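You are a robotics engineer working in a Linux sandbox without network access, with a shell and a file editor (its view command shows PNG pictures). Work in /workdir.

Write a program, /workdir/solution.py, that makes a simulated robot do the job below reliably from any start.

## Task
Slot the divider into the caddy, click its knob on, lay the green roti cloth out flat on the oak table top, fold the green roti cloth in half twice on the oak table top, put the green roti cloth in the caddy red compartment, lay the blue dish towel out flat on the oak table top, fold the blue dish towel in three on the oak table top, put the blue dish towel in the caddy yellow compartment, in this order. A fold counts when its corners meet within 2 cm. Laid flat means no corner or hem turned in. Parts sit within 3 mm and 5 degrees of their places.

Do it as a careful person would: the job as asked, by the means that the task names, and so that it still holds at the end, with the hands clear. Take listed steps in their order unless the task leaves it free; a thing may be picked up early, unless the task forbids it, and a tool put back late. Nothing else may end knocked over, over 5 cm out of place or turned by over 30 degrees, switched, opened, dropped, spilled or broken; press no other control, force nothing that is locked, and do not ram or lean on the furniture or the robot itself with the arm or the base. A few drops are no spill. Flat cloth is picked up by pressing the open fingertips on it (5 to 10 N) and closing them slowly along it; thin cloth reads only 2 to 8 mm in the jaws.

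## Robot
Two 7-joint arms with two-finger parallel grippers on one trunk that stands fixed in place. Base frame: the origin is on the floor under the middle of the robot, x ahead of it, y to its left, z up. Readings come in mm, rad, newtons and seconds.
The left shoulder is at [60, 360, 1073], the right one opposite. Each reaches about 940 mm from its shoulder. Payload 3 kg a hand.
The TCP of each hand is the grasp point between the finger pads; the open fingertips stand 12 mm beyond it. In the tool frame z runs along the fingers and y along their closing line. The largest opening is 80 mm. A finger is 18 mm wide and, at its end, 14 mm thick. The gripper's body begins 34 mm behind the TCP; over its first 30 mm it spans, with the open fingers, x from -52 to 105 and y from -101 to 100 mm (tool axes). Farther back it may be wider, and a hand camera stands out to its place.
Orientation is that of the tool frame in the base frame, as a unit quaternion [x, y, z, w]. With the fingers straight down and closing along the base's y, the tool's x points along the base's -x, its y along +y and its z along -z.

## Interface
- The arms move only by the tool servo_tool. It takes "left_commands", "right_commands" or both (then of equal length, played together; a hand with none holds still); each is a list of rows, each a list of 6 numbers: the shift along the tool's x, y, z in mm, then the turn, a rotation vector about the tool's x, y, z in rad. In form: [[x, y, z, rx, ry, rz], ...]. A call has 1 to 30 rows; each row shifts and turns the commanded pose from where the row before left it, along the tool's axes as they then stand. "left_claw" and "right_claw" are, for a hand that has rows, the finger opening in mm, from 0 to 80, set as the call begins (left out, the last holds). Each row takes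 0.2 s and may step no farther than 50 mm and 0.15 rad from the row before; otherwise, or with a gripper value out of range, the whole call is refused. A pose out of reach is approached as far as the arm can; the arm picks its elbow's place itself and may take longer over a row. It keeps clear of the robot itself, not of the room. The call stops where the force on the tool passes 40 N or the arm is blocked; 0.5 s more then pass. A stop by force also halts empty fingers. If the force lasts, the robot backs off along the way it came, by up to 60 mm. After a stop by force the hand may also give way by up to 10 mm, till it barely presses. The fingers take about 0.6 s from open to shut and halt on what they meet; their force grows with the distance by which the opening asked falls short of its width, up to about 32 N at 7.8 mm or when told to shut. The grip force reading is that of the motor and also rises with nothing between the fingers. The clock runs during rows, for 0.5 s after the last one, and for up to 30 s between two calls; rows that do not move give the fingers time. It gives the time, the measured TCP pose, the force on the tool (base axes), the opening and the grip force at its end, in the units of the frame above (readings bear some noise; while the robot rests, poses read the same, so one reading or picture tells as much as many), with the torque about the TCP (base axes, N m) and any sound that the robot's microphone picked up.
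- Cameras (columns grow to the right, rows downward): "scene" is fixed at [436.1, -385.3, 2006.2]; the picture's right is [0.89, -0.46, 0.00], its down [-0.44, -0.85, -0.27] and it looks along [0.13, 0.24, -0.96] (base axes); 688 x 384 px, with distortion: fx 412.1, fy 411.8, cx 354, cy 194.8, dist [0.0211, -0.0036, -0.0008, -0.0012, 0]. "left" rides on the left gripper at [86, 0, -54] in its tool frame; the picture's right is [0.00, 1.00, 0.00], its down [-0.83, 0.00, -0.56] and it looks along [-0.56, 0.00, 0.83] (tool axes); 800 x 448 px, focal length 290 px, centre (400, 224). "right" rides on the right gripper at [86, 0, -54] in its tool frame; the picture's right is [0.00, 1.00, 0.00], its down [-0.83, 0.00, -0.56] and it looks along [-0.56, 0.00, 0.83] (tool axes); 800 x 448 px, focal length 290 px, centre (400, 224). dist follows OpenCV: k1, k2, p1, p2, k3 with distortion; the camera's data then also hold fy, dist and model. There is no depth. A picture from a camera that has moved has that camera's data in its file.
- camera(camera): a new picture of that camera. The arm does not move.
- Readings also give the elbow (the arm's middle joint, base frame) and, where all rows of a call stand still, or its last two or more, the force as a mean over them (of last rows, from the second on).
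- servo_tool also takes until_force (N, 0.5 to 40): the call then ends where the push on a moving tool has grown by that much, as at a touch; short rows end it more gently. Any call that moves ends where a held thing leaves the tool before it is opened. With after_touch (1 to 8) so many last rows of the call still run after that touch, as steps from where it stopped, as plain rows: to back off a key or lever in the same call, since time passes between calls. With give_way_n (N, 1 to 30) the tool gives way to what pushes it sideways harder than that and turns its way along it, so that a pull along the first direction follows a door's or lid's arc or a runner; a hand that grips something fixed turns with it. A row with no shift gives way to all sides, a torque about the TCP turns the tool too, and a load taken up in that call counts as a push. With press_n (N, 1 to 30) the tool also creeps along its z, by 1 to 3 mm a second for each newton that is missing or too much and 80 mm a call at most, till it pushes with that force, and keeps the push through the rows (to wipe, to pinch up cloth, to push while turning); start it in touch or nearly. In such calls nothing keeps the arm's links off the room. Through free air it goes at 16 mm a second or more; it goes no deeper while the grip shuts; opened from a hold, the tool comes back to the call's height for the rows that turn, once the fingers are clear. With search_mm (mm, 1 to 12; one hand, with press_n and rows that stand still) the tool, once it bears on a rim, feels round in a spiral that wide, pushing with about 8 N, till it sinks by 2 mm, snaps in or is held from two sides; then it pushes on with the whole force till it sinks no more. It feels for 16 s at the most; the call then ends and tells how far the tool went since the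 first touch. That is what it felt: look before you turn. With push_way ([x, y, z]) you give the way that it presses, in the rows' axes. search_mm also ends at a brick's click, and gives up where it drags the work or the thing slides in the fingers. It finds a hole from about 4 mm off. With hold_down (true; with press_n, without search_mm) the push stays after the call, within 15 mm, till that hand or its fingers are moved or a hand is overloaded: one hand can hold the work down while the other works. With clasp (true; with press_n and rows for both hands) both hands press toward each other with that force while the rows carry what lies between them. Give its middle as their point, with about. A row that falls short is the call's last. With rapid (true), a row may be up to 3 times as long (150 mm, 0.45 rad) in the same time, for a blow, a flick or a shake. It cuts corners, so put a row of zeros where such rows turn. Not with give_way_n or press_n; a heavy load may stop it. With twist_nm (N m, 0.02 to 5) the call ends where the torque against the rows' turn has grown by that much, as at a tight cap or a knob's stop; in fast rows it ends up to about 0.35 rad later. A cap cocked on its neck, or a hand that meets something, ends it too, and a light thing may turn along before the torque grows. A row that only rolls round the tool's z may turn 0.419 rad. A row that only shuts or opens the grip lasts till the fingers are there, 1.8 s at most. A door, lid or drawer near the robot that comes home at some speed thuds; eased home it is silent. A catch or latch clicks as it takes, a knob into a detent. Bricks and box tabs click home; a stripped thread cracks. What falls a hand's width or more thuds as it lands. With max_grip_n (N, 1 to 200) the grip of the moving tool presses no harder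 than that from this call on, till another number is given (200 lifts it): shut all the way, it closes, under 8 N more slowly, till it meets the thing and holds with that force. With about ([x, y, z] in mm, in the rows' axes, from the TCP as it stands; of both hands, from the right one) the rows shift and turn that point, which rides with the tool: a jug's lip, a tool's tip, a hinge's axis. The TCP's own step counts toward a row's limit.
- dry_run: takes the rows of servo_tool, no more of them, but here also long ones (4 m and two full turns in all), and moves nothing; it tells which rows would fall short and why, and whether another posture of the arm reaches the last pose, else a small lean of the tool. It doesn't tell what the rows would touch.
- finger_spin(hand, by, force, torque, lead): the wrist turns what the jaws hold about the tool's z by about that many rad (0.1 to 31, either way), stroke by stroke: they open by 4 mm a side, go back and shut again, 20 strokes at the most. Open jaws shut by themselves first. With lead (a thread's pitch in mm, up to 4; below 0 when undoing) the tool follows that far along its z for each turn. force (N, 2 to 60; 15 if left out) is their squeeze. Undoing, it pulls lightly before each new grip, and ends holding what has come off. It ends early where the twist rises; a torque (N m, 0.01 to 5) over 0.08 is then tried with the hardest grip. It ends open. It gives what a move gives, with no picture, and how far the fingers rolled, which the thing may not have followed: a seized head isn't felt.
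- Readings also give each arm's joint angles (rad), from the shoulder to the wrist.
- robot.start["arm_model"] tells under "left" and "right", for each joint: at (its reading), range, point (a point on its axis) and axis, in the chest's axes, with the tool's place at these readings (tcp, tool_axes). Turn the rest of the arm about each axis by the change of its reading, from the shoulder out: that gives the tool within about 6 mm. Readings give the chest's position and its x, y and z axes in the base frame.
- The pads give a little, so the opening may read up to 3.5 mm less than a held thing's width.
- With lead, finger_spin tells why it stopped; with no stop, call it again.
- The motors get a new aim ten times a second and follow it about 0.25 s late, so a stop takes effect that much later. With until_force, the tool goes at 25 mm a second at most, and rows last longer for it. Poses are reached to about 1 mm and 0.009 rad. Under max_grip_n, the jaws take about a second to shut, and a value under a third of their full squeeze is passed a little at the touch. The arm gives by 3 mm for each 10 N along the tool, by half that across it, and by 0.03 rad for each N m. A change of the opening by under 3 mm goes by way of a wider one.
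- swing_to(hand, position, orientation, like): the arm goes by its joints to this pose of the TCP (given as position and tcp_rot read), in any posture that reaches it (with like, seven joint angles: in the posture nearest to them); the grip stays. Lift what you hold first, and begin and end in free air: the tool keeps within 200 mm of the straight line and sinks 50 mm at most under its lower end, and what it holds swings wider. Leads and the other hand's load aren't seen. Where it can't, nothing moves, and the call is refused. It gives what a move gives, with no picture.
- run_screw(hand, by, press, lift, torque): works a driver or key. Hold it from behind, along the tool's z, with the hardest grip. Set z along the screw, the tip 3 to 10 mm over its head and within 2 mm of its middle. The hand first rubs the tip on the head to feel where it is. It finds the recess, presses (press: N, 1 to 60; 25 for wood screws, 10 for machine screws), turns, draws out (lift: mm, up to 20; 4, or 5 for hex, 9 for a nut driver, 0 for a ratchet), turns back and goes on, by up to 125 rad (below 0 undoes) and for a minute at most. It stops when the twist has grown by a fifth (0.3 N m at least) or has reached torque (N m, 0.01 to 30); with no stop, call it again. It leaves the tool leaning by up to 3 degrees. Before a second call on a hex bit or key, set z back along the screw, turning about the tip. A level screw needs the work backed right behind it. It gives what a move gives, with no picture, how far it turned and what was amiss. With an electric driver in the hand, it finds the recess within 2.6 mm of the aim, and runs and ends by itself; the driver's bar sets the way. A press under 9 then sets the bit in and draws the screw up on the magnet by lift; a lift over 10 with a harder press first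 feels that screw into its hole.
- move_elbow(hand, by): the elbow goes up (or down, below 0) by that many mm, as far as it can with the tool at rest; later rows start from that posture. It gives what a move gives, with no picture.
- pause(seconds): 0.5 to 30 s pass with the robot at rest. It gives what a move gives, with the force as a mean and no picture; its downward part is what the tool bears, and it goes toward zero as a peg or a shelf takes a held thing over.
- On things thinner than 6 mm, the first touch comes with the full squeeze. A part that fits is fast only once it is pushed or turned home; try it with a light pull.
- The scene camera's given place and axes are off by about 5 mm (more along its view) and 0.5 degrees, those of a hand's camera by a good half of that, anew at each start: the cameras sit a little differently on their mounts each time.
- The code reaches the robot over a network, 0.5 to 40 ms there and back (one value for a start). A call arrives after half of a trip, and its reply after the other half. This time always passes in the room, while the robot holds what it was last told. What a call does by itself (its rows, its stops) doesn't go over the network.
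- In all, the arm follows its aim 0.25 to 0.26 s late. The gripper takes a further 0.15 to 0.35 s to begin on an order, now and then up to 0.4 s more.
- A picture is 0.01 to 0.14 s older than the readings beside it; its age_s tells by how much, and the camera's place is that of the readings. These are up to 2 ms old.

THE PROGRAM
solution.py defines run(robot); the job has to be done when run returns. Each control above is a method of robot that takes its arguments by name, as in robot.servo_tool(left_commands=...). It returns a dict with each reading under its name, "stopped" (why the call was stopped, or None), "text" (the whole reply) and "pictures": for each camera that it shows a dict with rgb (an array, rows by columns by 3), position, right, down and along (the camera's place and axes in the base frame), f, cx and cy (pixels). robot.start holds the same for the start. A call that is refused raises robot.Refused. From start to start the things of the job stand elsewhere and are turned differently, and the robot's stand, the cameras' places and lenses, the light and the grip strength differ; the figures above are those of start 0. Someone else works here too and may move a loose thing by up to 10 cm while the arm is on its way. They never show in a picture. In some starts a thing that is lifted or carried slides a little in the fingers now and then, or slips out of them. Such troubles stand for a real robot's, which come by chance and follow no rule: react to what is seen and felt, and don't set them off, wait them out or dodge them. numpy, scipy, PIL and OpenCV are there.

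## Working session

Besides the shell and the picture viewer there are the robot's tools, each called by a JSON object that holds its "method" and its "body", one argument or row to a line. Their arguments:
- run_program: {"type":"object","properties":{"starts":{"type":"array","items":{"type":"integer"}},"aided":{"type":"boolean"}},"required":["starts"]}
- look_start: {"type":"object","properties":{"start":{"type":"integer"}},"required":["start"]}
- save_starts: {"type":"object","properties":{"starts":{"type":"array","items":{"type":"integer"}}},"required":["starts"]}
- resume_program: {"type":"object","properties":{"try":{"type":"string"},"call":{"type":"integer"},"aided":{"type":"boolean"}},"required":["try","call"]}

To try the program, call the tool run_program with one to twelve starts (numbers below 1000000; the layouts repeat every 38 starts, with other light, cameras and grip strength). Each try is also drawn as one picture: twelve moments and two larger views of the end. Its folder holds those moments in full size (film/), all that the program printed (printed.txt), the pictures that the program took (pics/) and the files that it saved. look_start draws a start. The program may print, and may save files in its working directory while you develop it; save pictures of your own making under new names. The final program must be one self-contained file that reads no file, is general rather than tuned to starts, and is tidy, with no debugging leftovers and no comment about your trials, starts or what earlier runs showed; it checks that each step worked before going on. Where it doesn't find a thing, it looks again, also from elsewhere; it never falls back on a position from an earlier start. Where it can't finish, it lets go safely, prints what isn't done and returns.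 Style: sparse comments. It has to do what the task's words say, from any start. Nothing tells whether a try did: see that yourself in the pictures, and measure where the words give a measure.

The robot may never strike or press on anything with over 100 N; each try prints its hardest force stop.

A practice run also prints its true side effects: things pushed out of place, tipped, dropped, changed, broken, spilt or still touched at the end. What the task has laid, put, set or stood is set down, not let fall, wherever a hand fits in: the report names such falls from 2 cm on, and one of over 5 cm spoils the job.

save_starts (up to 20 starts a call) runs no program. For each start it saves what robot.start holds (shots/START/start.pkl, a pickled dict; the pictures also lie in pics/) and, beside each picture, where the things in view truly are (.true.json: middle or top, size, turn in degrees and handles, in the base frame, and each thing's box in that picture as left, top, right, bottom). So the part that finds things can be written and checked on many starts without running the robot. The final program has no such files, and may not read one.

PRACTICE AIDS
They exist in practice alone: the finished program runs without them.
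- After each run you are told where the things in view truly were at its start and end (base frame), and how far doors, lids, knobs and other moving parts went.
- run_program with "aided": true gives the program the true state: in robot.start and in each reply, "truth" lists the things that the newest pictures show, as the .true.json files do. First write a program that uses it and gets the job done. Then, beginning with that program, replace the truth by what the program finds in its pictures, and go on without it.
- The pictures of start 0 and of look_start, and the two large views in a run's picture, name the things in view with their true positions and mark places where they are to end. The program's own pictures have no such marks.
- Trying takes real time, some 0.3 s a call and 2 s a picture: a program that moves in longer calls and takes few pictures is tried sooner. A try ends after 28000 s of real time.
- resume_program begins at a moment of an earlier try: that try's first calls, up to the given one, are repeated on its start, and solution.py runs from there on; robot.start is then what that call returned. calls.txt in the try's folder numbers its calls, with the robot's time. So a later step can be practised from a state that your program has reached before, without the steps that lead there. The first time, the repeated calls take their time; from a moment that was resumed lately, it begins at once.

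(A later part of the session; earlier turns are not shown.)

```bash
cd /workdir; cat dev/p1_solid.py
```

```text
HALF, RIM, WALL, FLOOR, SLOT = vec(155, 190), 48.7, 8.0, 5.5, 8.0
BOARD = vec(146, 4, 25)
ON_PEG = FLOOR + 2 * BOARD[2] + 12.5
TABLE = vec(350, 560)


def cuboid(half):
    return np.array([[x, y, z] for x in (-1, 1) for y in (-1, 1) for z in (-1, 1)]) * half


def lathe(*profile):
    return np.array([at(r * way(a), z) for r, z in profile for a in np.arange(0, 6.28, math.pi / 16)])


def nudged(pose, shift, twist):
    return pose[0] + shift, Rot.from_rotvec(twist).as_matrix() @ pose[1]


def carried(pose, local):
    return pose[0] + pose[1] @ local[0], pose[1] @ local[1]


def inverse(pose):
    return -pose[1].T @ pose[0], pose[1].T


class Caddy:
    """The caddy's white lines: both edges of its rim and of the strip under the slot."""
    channel, pitch = 2, 6.0

    def edges(self, view, pose):
        for inset, dark in ((0, 3), (WALL, -3)):
            for out in (vec(1, 0), vec(0, 1), vec(-1, 0), vec(0, -1)):
                middle, half = out * (HALF - inset), perp(out) * (HALF - 14)
                yield at(middle - half, RIM), at(middle + half, RIM), at(middle + dark * out, RIM)
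        for side in (-1, 1):
            yield vec(-130, SLOT + 5 * side, FLOOR), vec(130, SLOT + 5 * side, FLOOR), vec(0, SLOT + 8 * side, FLOOR)


class Solid:
    """A thing made of convex pieces, known by its dark silhouette in one colour channel."""

    def __init__(self, channel, pitch, *pieces):
        self.channel, self.pitch, self.pieces = channel, pitch, pieces

    def edges(self, view, pose):
        image = lambda P: view.project(pose[0] + P @ pose[1].T).astype(np.float32)
        for piece in self.pieces:
            hull = piece[cv2.convexHull(image(piece), returnPoints=False).ravel()]
            others = [cv2.convexHull(image(other)) for other in self.pieces if other is not piece]
            for a, b in zip(hull, np.roll(hull, -1, 0)):
                if all(cv2.pointPolygonTest(other, image((a + b) / 2).tolist(), True) < -1 for other in others):
                    yield a, b, piece.mean(0)


CADDY = Caddy()
DIVIDER_ON_OAK, DIVIDER = Solid(1, 4.0, cuboid(BOARD)), Solid(0, 4.0, cuboid(BOARD))
KNOB = Solid(0, 2.0, lathe((9, -12.5), (9, 2)), lathe((12, 1.5), (12.8, 3), (12.8, 10.5), (11.5, 12.5)))


def match(view, shape, pose, reach):
    """Points on a shape's edges, their normals in the picture and where the picture brightens along them."""
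    spots = []
    for a, b, dark in shape.edges(view, pose):
        n = math.ceil(norm(b - a) / shape.pitch)
        spots += [(a + (b - a) * t, a + (b - a) * t + unit(b - a), dark) for t in (np.arange(n) + 0.5) / n]
    spots = np.array(spots).reshape(-1, 3, 3)
    uv, on, dark = np.moveaxis(view.project(pose[0] + spots @ pose[1].T), 1, 0)
    normal = (on - uv)[:, ::-1] * vec(-1, 1)
    normal *= np.sign(((uv - dark) * normal).sum(1, keepdims=True)) / (np.linalg.norm(normal, axis=1, keepdims=True) + 1e-9)
    t = np.arange(-reach - 1, reach + 1.01, 0.25)
    img = blur(view.rgb[..., shape.channel], 0.7)
    profile = ndimage.map_coordinates(img, np.moveaxis((uv[:, None] + t[:, None] * normal[:, None])[..., ::-1], -1, 0), order=1, mode='nearest')
    slope = ndimage.gaussian_filter1d(profile, 2, axis=1, order=1, mode='nearest') * 4
    k = 4 + np.argmax((slope * np.exp(-0.5 * (t / reach) ** 2))[:, 4:-4], 1)
    near = k[:, None] + np.arange(-4, 5)
    weight = np.take_along_axis(slope, near, 1)
    weight = np.maximum(weight - 0.6 * weight.max(1, keepdims=True), 0) + 1e-9
    rows, seen = np.arange(len(k)), view.clear(uv)
    found = seen & (slope[rows, k] > 1.5 + 0.025 * profile[rows, k])
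    offset = (weight * t[near]).sum(1) / weight.sum(1)
    return spots[found, 0], normal[found], (uv + offset[:, None] * normal)[found], seen.sum()


def align(views, shape, place, spread, reaches=(10, 6, 4, 2.5)):
    """Vary place(x) till the shape's edges lie on the pictures'; gives the pose and the share of them that do."""
    x = np.zeros(len(spread))
    for reach in reaches:
        pose = place(x)
        marks = [match(view, shape, pose, reach) for view in views]

        def misfit(x):
            p, R = place(x)
            return np.concatenate([((view.project(p + P @ R.T) - uv) * normal).sum(1) for view, (P, normal, uv, _) in zip(views, marks)])

        def cost(x):
            d = misfit(x) * 6 / reach
            return np.r_[np.sign(d) * np.sqrt(np.log1p(d * d)) * reach / 6, 0.5 * x / spread]
        x = optimize.least_squares(cost, x, x_scale=spread, max_nfev=15).x
    hits = (np.abs(misfit(x)) < 1.2).sum()
    return place(x), hits / max(20, sum(m[3] for m in marks))


def standing(views, shape, pose, **options):
    """Fit a thing that stands on the table."""
    return align(views, shape, lambda x: nudged(pose, at(x, 0), UP * x[2]), vec(20, 20, 0.1), **options)


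def edgewise(views, shape, pose, normal, spread, **options):
    """Fit a thing that can only slide and turn in the plane with this normal."""
    level = unit(np.cross(normal, UP))
    return align(views, shape, lambda x: nudged(pose, x[0] * level + x[1] * np.cross(level, normal), x[2] * normal), spread, **options)


def tints(img):
    """The logarithms of red over blue, of red over green and of green itself."""
    L = np.log(img.astype(np.float32) + 4)
    return blur(L[..., 0] - L[..., 2], 0.8), blur(L[..., 0] - L[..., 1], 0.8), blur(L[..., 1], 0.8)


def against_oak(img, seen):
    warm, red, light = tints(img)
    oak = seen & (warm > 0.3) & (warm < 0.85) & (red > 0.1) & (red < 0.42)
    if oak.sum() < 200:
        raise Trouble('the table is not in sight')
    oak &= warm > np.percentile(warm[oak], 85) - 0.17
    return [a - np.median(a[oak]) for a in (warm, red, light)]


def patches(mask):
    """The cells of each patch as column and row, the largest patch first."""
    labels, _ = ndimage.label(mask)
    cells = [np.argwhere(labels[box] == k + 1)[:, ::-1] + (box[1].start, box[0].start) for k, box in enumerate(ndimage.find_objects(labels))]
    return sorted(cells, key=len, reverse=True)


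def spot_caddy(view, z):
    lo = vec(150, -800)
    img, seen = view.plan(lo, (1000, 300), z + FLOOR, 2)
    warm, red, _ = against_oak(img, seen)
    liners = [patches(morph(seen & m, cv2.MORPH_OPEN, 6)) for m in ((red > 0.45) & (warm - red < 0.05), (warm - red > 0.4) & (red < 0.25))]
    if not all(p and len(p[0]) > 2500 for p in liners):
        return None
    reds, yellows = (lo + 2.0 * p[0] for p in liners)
    centre, _, slant = cv2.minAreaRect(np.vstack([reds, yellows]).astype(np.float32))
    yaw = heading(yellows.mean(0) - reds.mean(0)) - math.pi / 2
    yaw += wrap(math.radians(slant) - yaw, math.pi / 2)
    white = blur(view.plan(lo, (1000, 300), z + RIM, 2)[0][..., 2], 1)
    ridges = white - blur(white, 4)
    line = np.array([a + (b - a) * t for a, b, _ in CADDY.edges(view, None) if a[2] == RIM for t in np.linspace(0, 1, 30)])
    shifts = np.array([(x, y) for x in range(-40, 41, 2) for y in range(-40, 41, 2)]) + centre
    best = []
    for angle in yaw + np.linspace(-0.06, 0.06, 7):
        cells = (shifts[:, None] + (line @ turn(UP, angle).T)[:, :2] - lo) / 2
        score = ndimage.map_coordinates(ridges, np.moveaxis(cells[..., ::-1], -1, 0), order=1).sum(1)
        best.append((score.max(), angle, *shifts[score.argmax()]))
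    _, yaw, x, y = max(best)
    return vec(x, y, z), turn(UP, yaw)


def spot_divider(view, caddy):
    lo, z = vec(250, -700), caddy[0][2] + FLOOR + BOARD[2]
    img, seen = view.plan(lo, (1150, 400), z, 1.5)
    warm, red, light = against_oak(img, seen)
    brown = seen & (red > 0.06) & (red - 0.25 * light > 0.2) & (light < -0.15)
    shade = view.hit(view.project(caddy[0] + (cuboid(at(HALF, RIM / 2)) + UP * RIM / 2) @ caddy[1].T), z)
    brown = cv2.fillConvexPoly(brown.astype(np.uint8), cv2.convexHull(np.int32((shade[:, :2] - lo) / 1.5)), 0)
    for cells in patches(morph(morph(brown, cv2.MORPH_OPEN, 1), cv2.MORPH_CLOSE, 5))[:4]:
        centre, size, slant = cv2.minAreaRect((lo + 1.5 * cells).astype(np.float32))
        if 150 < max(size) < 420 and min(size) < 130:
            yield at(centre, z), turn(UP, math.radians(slant) + math.pi / 2 * (size[1] > size[0]))


def spot_knob(view, caddy):
    lo, z = vec(250, -700), caddy[0][2]
    img, seen = view.plan(lo, (1150, 450), z + 14, 1.5)
    warm, red, light = against_oak(img, seen)
    black = seen & ((light < -0.35) & (warm < -0.15) | (light < -1.2) & (red < 0.08)) & (warm > -1.0) & (red > -0.36)
    ring = np.array([24 * way(a) for a in np.arange(0, 6.28, 0.2)])
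    for cells in patches(morph(black, cv2.MORPH_OPEN, 3)):
        around = ndimage.map_coordinates(warm, (cells.mean(0) + ring)[:, ::-1].T, order=0, cval=-1)
        if 100 < len(cells) < 900 and np.ptp(cells, axis=0).max() < 42 and (around > -0.25).mean() > 0.6:
            yield at(lo + 1.5 * cells.mean(0), z + 12.5), np.eye(3)


def spot_table(views, caddy):
    """The middle of the table: where a rectangle of its size covers the most oak."""
    lo, votes = vec(100, -800), 0
    for view in views:
        img, seen = view.plan(lo, (1250, 750), TOP, 2)
        warm, red, _ = against_oak(img, seen)
        votes = votes + seen * (1.0 * ((abs(warm) < 0.2) & (abs(red) < 0.12)) - ((warm < -0.28) & (warm > -0.9) & (red > -0.4)))
    (x0, y0), (x1, y1) = (np.int32((caddy[0][:2] + side * (HALF + 60) - lo) / 2).clip(0) for side in (-1, 1))
    votes[y0:y1, x0:x1] = votes[y0:y1, x0:x1].clip(0)
    cover = cv2.boxFilter(votes, -1, (int(TABLE[0]), int(TABLE[1])), borderType=cv2.BORDER_CONSTANT)
    return lo + 2.0 * np.array(np.unravel_index(cover.argmax(), cover.shape))[::-1]
```

```bash
cd /workdir; for d in runs/040_* runs/039_*; do echo -n "${d#runs/} "; tr '\n' '~' < $d/printed.txt | sed 's/^[^~]*~//' | cut -c1-420; echo; done; cat > dev/t_blue.py <<'E'
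import sys,glob,cv2,numpy as np,re
rows=[];S=190
for r in sys.argv[1:]:
  for d in sorted(glob.glob(f'/workdir/runs/{r}*')):
    ims=[]
    for f in sorted(glob.glob(d+'/s[0-9]*.png')):
        im=cv2.imread(f)
        m=((im[...,0]==0)&(im[...,1]==255)&(im[...,2]==255))|((im[...,0]==0)&(im[...,1]==0)&(im[...,2]==255))
        ys,xs=np.nonzero(m)
        if not len(xs): continue
        c=((xs.min()+xs.max())/2,(ys.min()+ys.max())/2); k=440
        im=cv2.getRectSubPix(cv2.copyMakeBorder(im,300,300,300,300,0),(k,k),(c[0]+300,c[1]+300))
        z=im[170:270,170:270].reshape(-1,3).astype(int)
        if ((z[:,0]>z[:,1]+15)&(z[:,0]>z[:,2]+30)).mean()<0.08: continue
        im=cv2.resize(im,(S,S),interpolation=cv2.INTER_AREA)
        cv2.putText(im,d.split('start')[1]+' '+f.split('/')[-1][1:-4],(3,S-4),0,0.4,(0,255,255),1); ims.append(im)
    while ims:
        row,ims=ims[:10],ims[10:]
        rows.append(np.hstack(row+[row[0]*0]*(10-len(row))))
cv2.imwrite('/workdir/view/a.png',np.vstack(rows))
E
python dev/t_blue.py 040
```

```text
040_start153 
040_start156 | 43 onel relax | 47 hem | 53 next | 50 next | 67 hem | 66 hem relax | 92 d12 g15 s31 hem | 98 d5 g5 s7 w 2.7 2.4 [ 130 261 132 261 d3 ] REDO it is out of reach t725~

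040_start160 | 41 onel | 39 next | 36 next | 37 onel | 37 next | 50 hem | 81 hem | 98 d6 g7 s1 hem | 98 d6 g6 s-1 w 3.6 3.6 [ 131 263 133 259 d4 ] w 6.8 5.0 [ 255 130 259 141 d7 ] t932~

040_start161 | 45 onel | 50 hem | 74 hem | 90 d18 g20 s44 hem | 74 hem | 99 d10 g14 s-3 hem | 98 d4 g5 s-1 hem | 95 d7 g9 s14 hem | 95 d5 g4 s17 next | 84 d14 g11 s51 hem | 96 d5 g5 s24 w 2.6 2.9 [ 131 261 126 261 d6 ] REDO it is out of reach t820~

040_start170 | 35 onel | 54 next | 64 MISS hem | 61 hem | 57 hem | 66 onel | 35 skew | 62 hem | 99 d11 g11 s-1 hem | 99 d12 g14 s0 hem | 97 d12 g16 s3 w 3.2 3.1 [ 99 395 102 383 d9 ] BAD REDO it is out of reach t850~

040_start171 | 44 onel | 52 hem | 48 next | 71 hem | 98 d7 g7 s0 hem | 96 d7 g10 s16 hem relax | 97 d7 g8 s2 hem | 99 d6 g7 s0 w 3.1 2.7 [ 132 263 131 256 d3 ] w 4.8 3.9 [ 256 145 261 135 d13 ] BAD t697~

040_start176 
040_start177 
039_start114 | 36 onel | 36 hem | 39 onel | 46 hem | 71 skew | 38 hem | 71 onel | 47 skew | 49 hem | 90 d17 s36 hem | 97 d14 s4 w 2.7 2.9 [ 131 259 132 262 d4 ] stow 185 0 r 1 -1 0 [8.7] REDO the caddy is not in sight t1039~

039_start117 | 34 onel | 43 skew | 60 MISS hem | 60 hem | 54 skew | 59 onel | 41 skew | 36 skew | 64 hem | 87 d6 s34 hem | 88 d9 s33 w 2.7 3.3 [ 120 265 119 258 d10 ] stow 185 0 r 1 -1 2 [6.6] relax [ 267 104 276 191 d22 ] REDO it came unfolded t964~

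039_start121 | 43 onel | 40 hem | 91 d37 s20 hem | 97 d9 s1 hem | 97 d6 s3 MISS REDO the pinch missed t714~Not done (it found no way there; nothing moved): lay the towel flat; fold the towel; put the towel into the yellow compartment~

039_start128 | 36 onel | 48 skew | 38 skew | 35 onel MISS | 35 skew | 83 d18 s46 hem | 98 d15 s0 hem | 99 d8 s0 w 2.4 4.0 [ 263 135 263 140 d25 ] BAD stow 185 0 l 1 -1 1 [13.4] [ 244 135 244 132 d18 ] REDO it would not lie neatly t738~

039_start130 | 42 onel | 42 MISS skew | 43 skew | 42 skew | 51 MISS skew | 53 skew | 39 skew | 54 onel | 48 skew | 53 hem | 82 d26 s45 Not done (it would not lie flat): lay the towel flat; fold the towel; put the towel into the yellow compartment~

039_start135 | 41 onel | 41 skew | 29 skew | 33 onel | 39 skew | 40 MISS skew | 40 MISS skew | 39 skew | 47 hem | 72 hem | 60 Not done (it would not lie flat): lay the towel flat; fold the towel; put the towel into the yellow compartment~

039_start140 | 39 onel | 36 skew | 50 hem | 76 hem | 98 d8 s2 w 3.0 3.1 [ 135 266 131 256 d8 ] stow 185 0 l -1 -1 2 [6.0] [ 244 152 242 128 d16 ] REDO it would not lie neatly t585~

039_start143 | 30 onel | 32 hem | 40 skew | 40 skew | 88 d41 s35 hem | 95 d11 s5 hem | 98 d9 s0 hem | 97 d7 s2 w 2.3 2.8 [ 267 129 256 138 d9 ] stow 185 0 r 1 -1 3 [7.4] [ 250 127 250 148 d17 ] REDO it would not lie neatly t779~
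```

View /workdir/view/a.png

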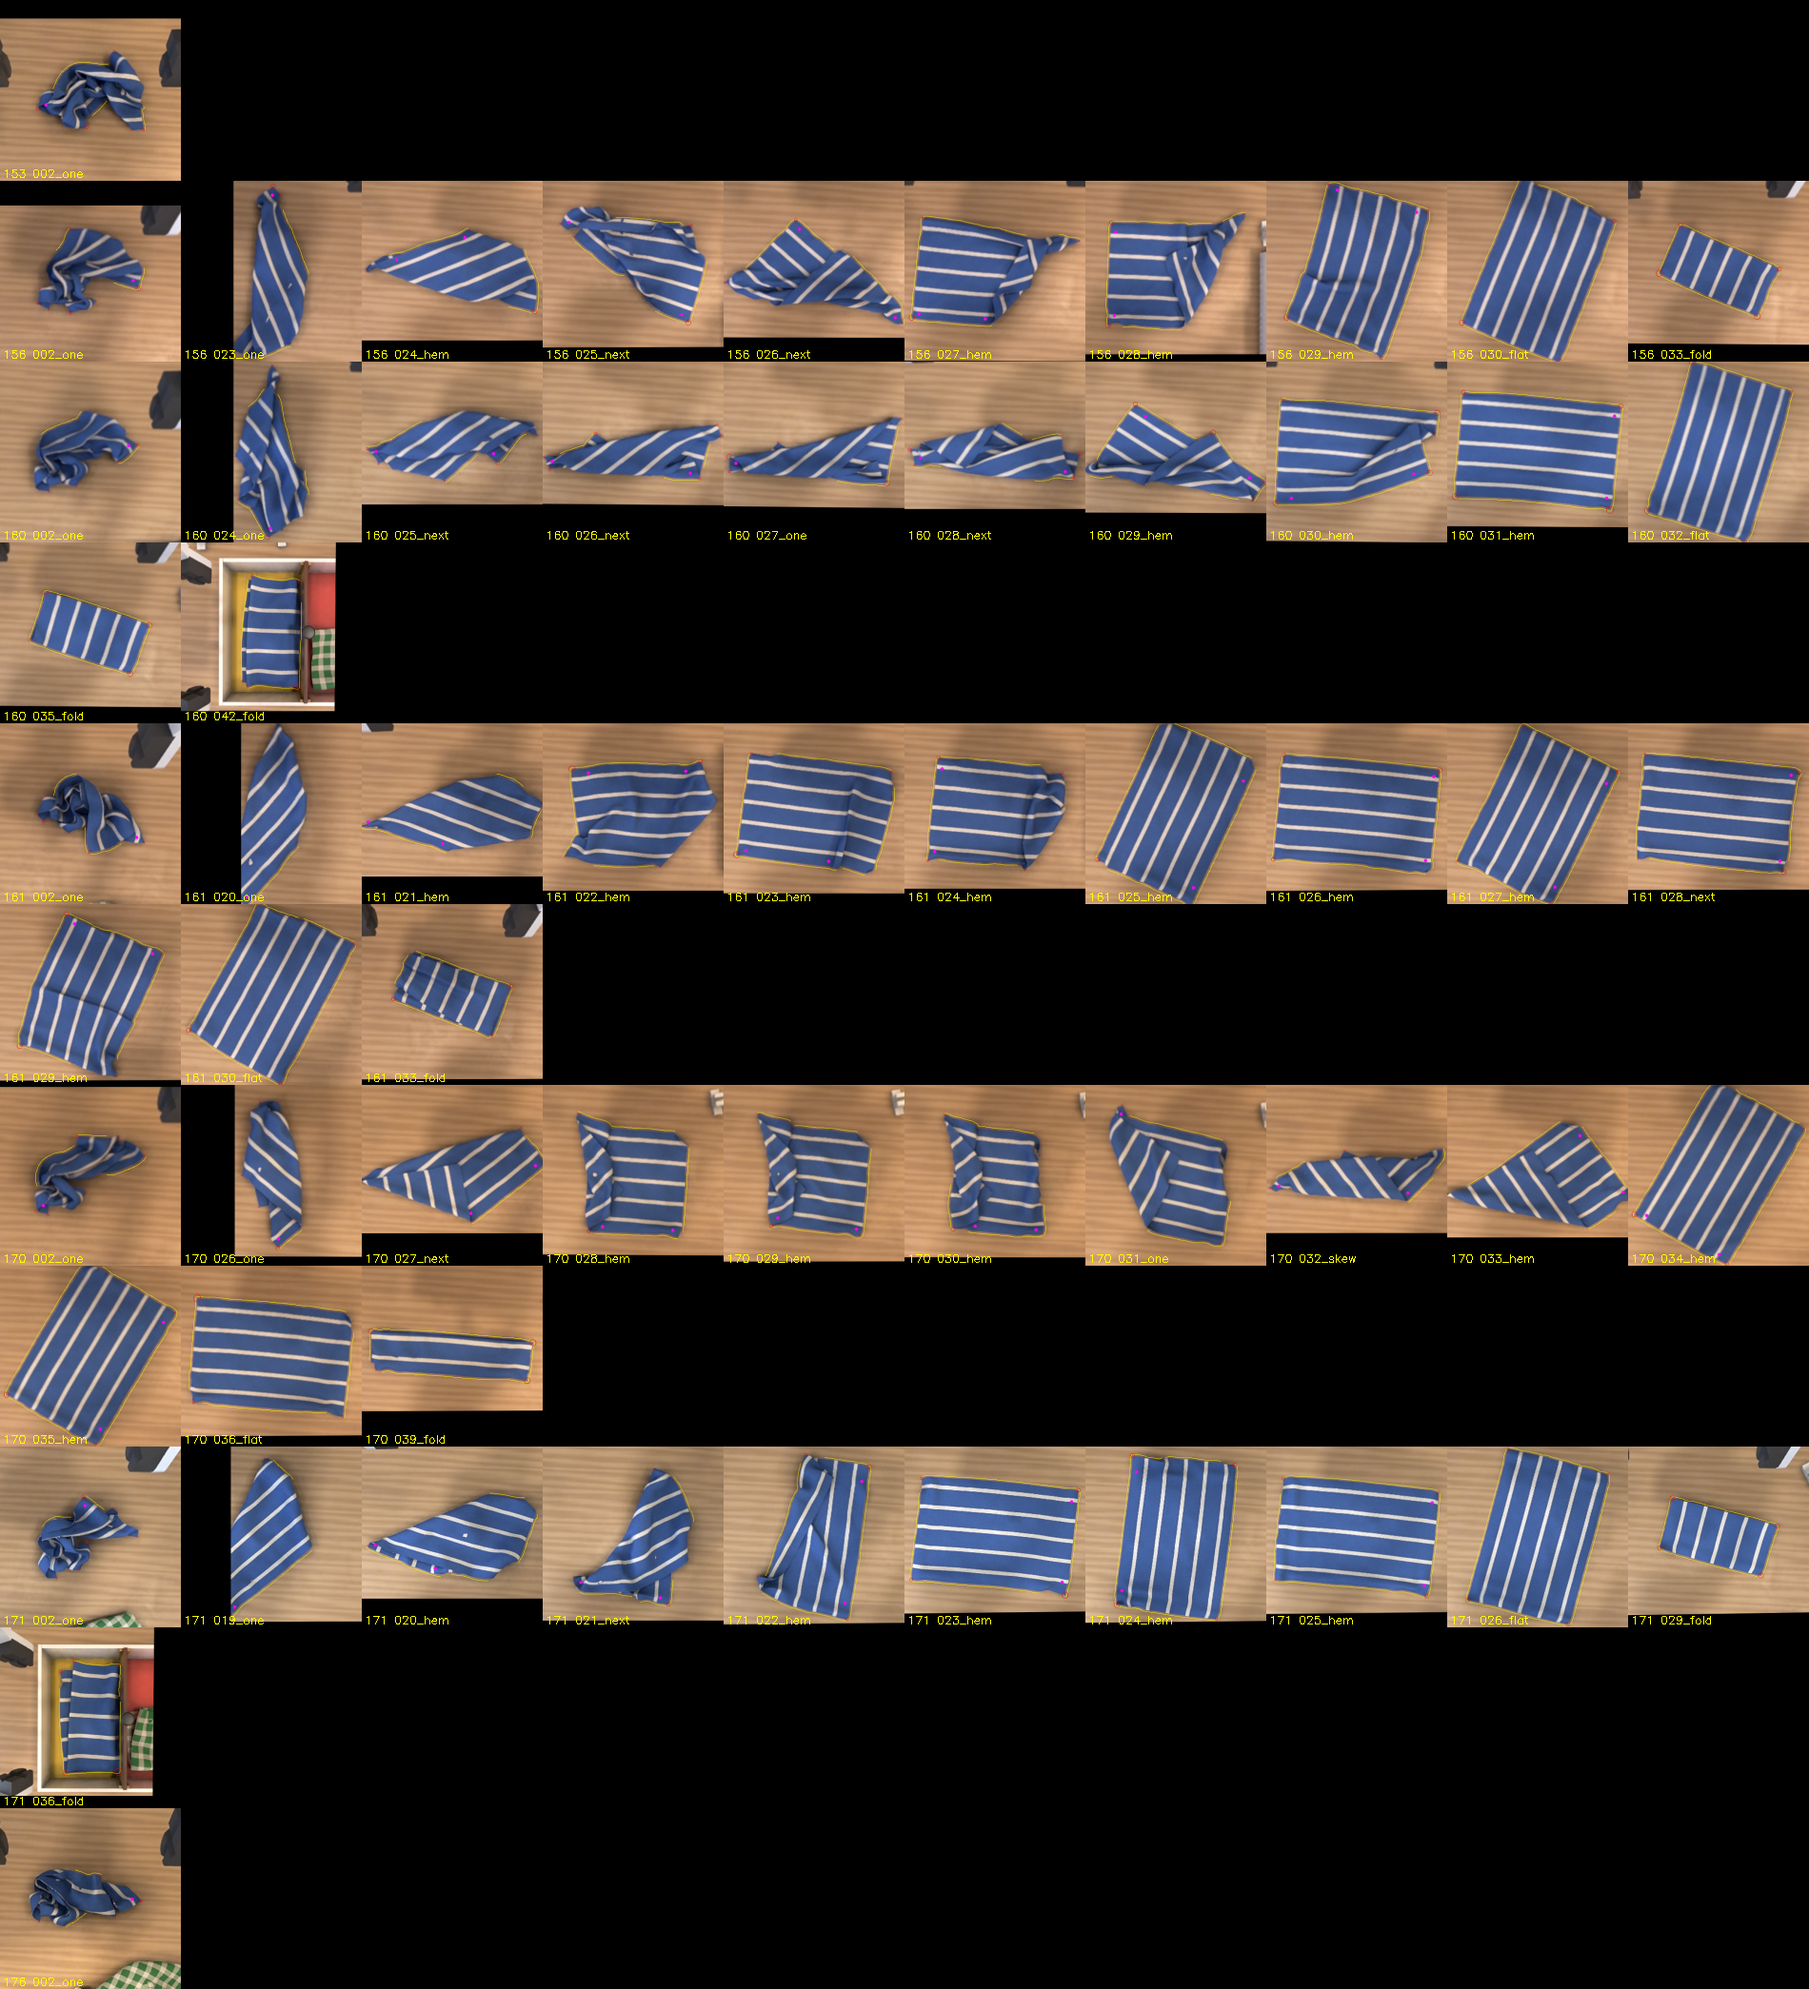

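```bash
cd /workdir; grep -v '^look' runs/043_start191/log.txt | sed -n '/^sits/,$p' | grep -E '^(push|in hand|sits|gripped|lifted)' | head -30 | sed -E "s/\('l', .*\)\) \('r'/('r'/; s/array.*//; s/; the commanded[^\"]*//" | cut -c1-260; ls runs/043_start191/film | head -20; grep -n 'look' runs/043_start191/log.txt | head -40 | tr '\n' ' '
```

```text
sits [0.0, 0.0, 29.8] -3.6 48.3
gripped t 97.0 ['stops so far: 1, the hardest at 40 N'] ('r', [761.6, 2.3, 751.6], [0.0, 0.4, -0.7], 24.4, 
lifted t 98.3 ['stops so far: 1, the hardest at 40 N'] ('r', [759.0, 0.8, 783.6], [0.3, 0.2, 0.5], 24.4, 
in hand [8.7, 0.0, 98.0] moved [1.0, 0.0, 6.1] [-0.0, 5.6, 0.0] 43.1
push t 106.3 ['stops so far: 1, the hardest at 40 N', "stopped in row 3 (right hand): the force on the tool changed by as much as was asked"] ('r', [528.5, -371.5, 819.5], [-0.3, 0.0, 0.7], 24.4, 
in hand [7.2, 0.0, 95.7] moved [-1.5, 0.0, -2.3] [-0.0, 6.6, 0.0] 45.5
push t 110.4 ['stops so far: 1, the hardest at 40 N', "stopped in row 3 (right hand): the force on the tool changed by as much as was asked"] ('r', [528.8, -369.5, 819.4], [-0.1, -0.1, -0.5], 24.4, 
in hand [-0.1, -0.0, 98.3] moved [-7.3, -0.0, 2.6] [0.0, 9.4, -0.0] 46.4
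push t 113.7 ['stops so far: 1, the hardest at 40 N', "stopped in row 3 (right hand): the force on the tool changed by as much as was asked"] ('r', [527.0, -372.8, 819.4], [-0.3, -0.4, -0.4], 24.4, 
in hand [3.7, -0.0, 103.0] moved [3.8, 0.0, 4.7] [-0.0, 27.1, 0.0] 48.2
push t 117.1 ['stops so far: 1, the hardest at 40 N', "stopped in row 3 (right hand): the force on the tool changed by as much as was asked"] ('r', [527.9, -367.9, 818.9], [-0.8, 0.0, -0.3], 24.4, 
in hand [7.6, -0.0, 99.9] moved [3.9, -0.0, -3.2] [-0.0, 32.1, 0.0] 44.6
push t 120.6 ['stops so far: 1, the hardest at 40 N', "stopped in row 3 (right hand): the force on the tool changed by as much as was asked"] ('r', [529.3, -371.3, 819.0], [-0.7, 0.3, -0.2], 24.4, 
in hand [11.7, -0.0, 97.9] moved [4.1, 0.0, -1.9] [-0.0, 42.1, 0.0] 47.3
push t 123.9 ['stops so far: 1, the hardest at 40 N', "stopped in row 3 (right hand): the force on the tool changed by as much as was asked"] ('r', [525.2, -369.7, 818.9], [-0.4, 0.8, 0.6], 24.4, 
in hand [17.2, -0.0, 92.4] moved [5.5, 0.0, -5.5] [0.0, 15.6, -0.0] 49.1
push t 127.3 ['stops so far: 1, the hardest at 40 N', "stopped in row 3 (right hand): the force on the tool changed by as much as was asked"] ('r', [526.8, -374.6, 819.0], [0.2, 0.9, 2.0], 24.4, 
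in hand [14.6, -0.0, 90.8] moved [-2.6, 0.0, -1.6] [-0.0, 33.3, 0.0] 52.6
push t 130.7 ['stops so far: 1, the hardest at 40 N', "stopped in row 3 (right hand): the force on the tool changed by as much as was asked"] ('r', [527.6, -366.5, 819.1], [-0.3, -0.6, 1.3], 24.4, 
in hand [17.2, -0.0, 91.1] moved [2.6, 0.0, 0.3] [-0.0, 12.6, 0.0] 50.0
push t 134.1 ['stops so far: 1, the hardest at 40 N', "stopped in row 3 (right hand): the force on the tool changed by as much as was asked"] ('r', [530.4, -370.2, 818.9], [-0.7, 0.2, 1.6], 24.4, 
in hand [17.8, -0.0, 84.8] moved [0.6, -0.0, -6.3] [-0.0, 17.6, 0.0] 52.6
push t 137.3 ['stops so far: 1, the hardest at 40 N', "stopped in row 3 (right hand): the force on the tool changed by as much as was asked"] ('r', [523.5, -370.4, 819.0], [-1.5, 0.4, 1.6], 24.4, 
sits [0.0, 0.0, 53.8] 23.8 5.6
00_0s.png
01_41s.png
02_65s.png
03_103s.png
04_146s.png
05_188s.png
06_270s.png
07_335s.png
08_469s.png
09_651s.png
10_725s.png
11_841s.png
1:look 1 right 3:look 2 left 4:look 3 left 5:look 4 right 6:look 5 left 7:look 6 right 16:look 7 right 19:look 8 right 25:look 9 left 32:look 10 left 37:look 11 left 43:look 12 left 48:look 13 left 54:look 14 left 62:look 15 left 66:look 16 right 68:look 17 right 70:look 18 right 72:look 19 right 74:look 20 right 76:look 21 right 78:look 22 right 81:look 23 right 86:look 24 left 88:look 25 right 93:look 26 left 95:look 27 right 100:look 28 left 102:look 29 right 107:look 30 left 109:look 31 right 114:look 32 left 116:look 33 right 121:look 34 left 123:look 35 right 128:look 36 left 130:look 37 right 135:look 38 left 137:look 39 right 142:look 40 left 
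```

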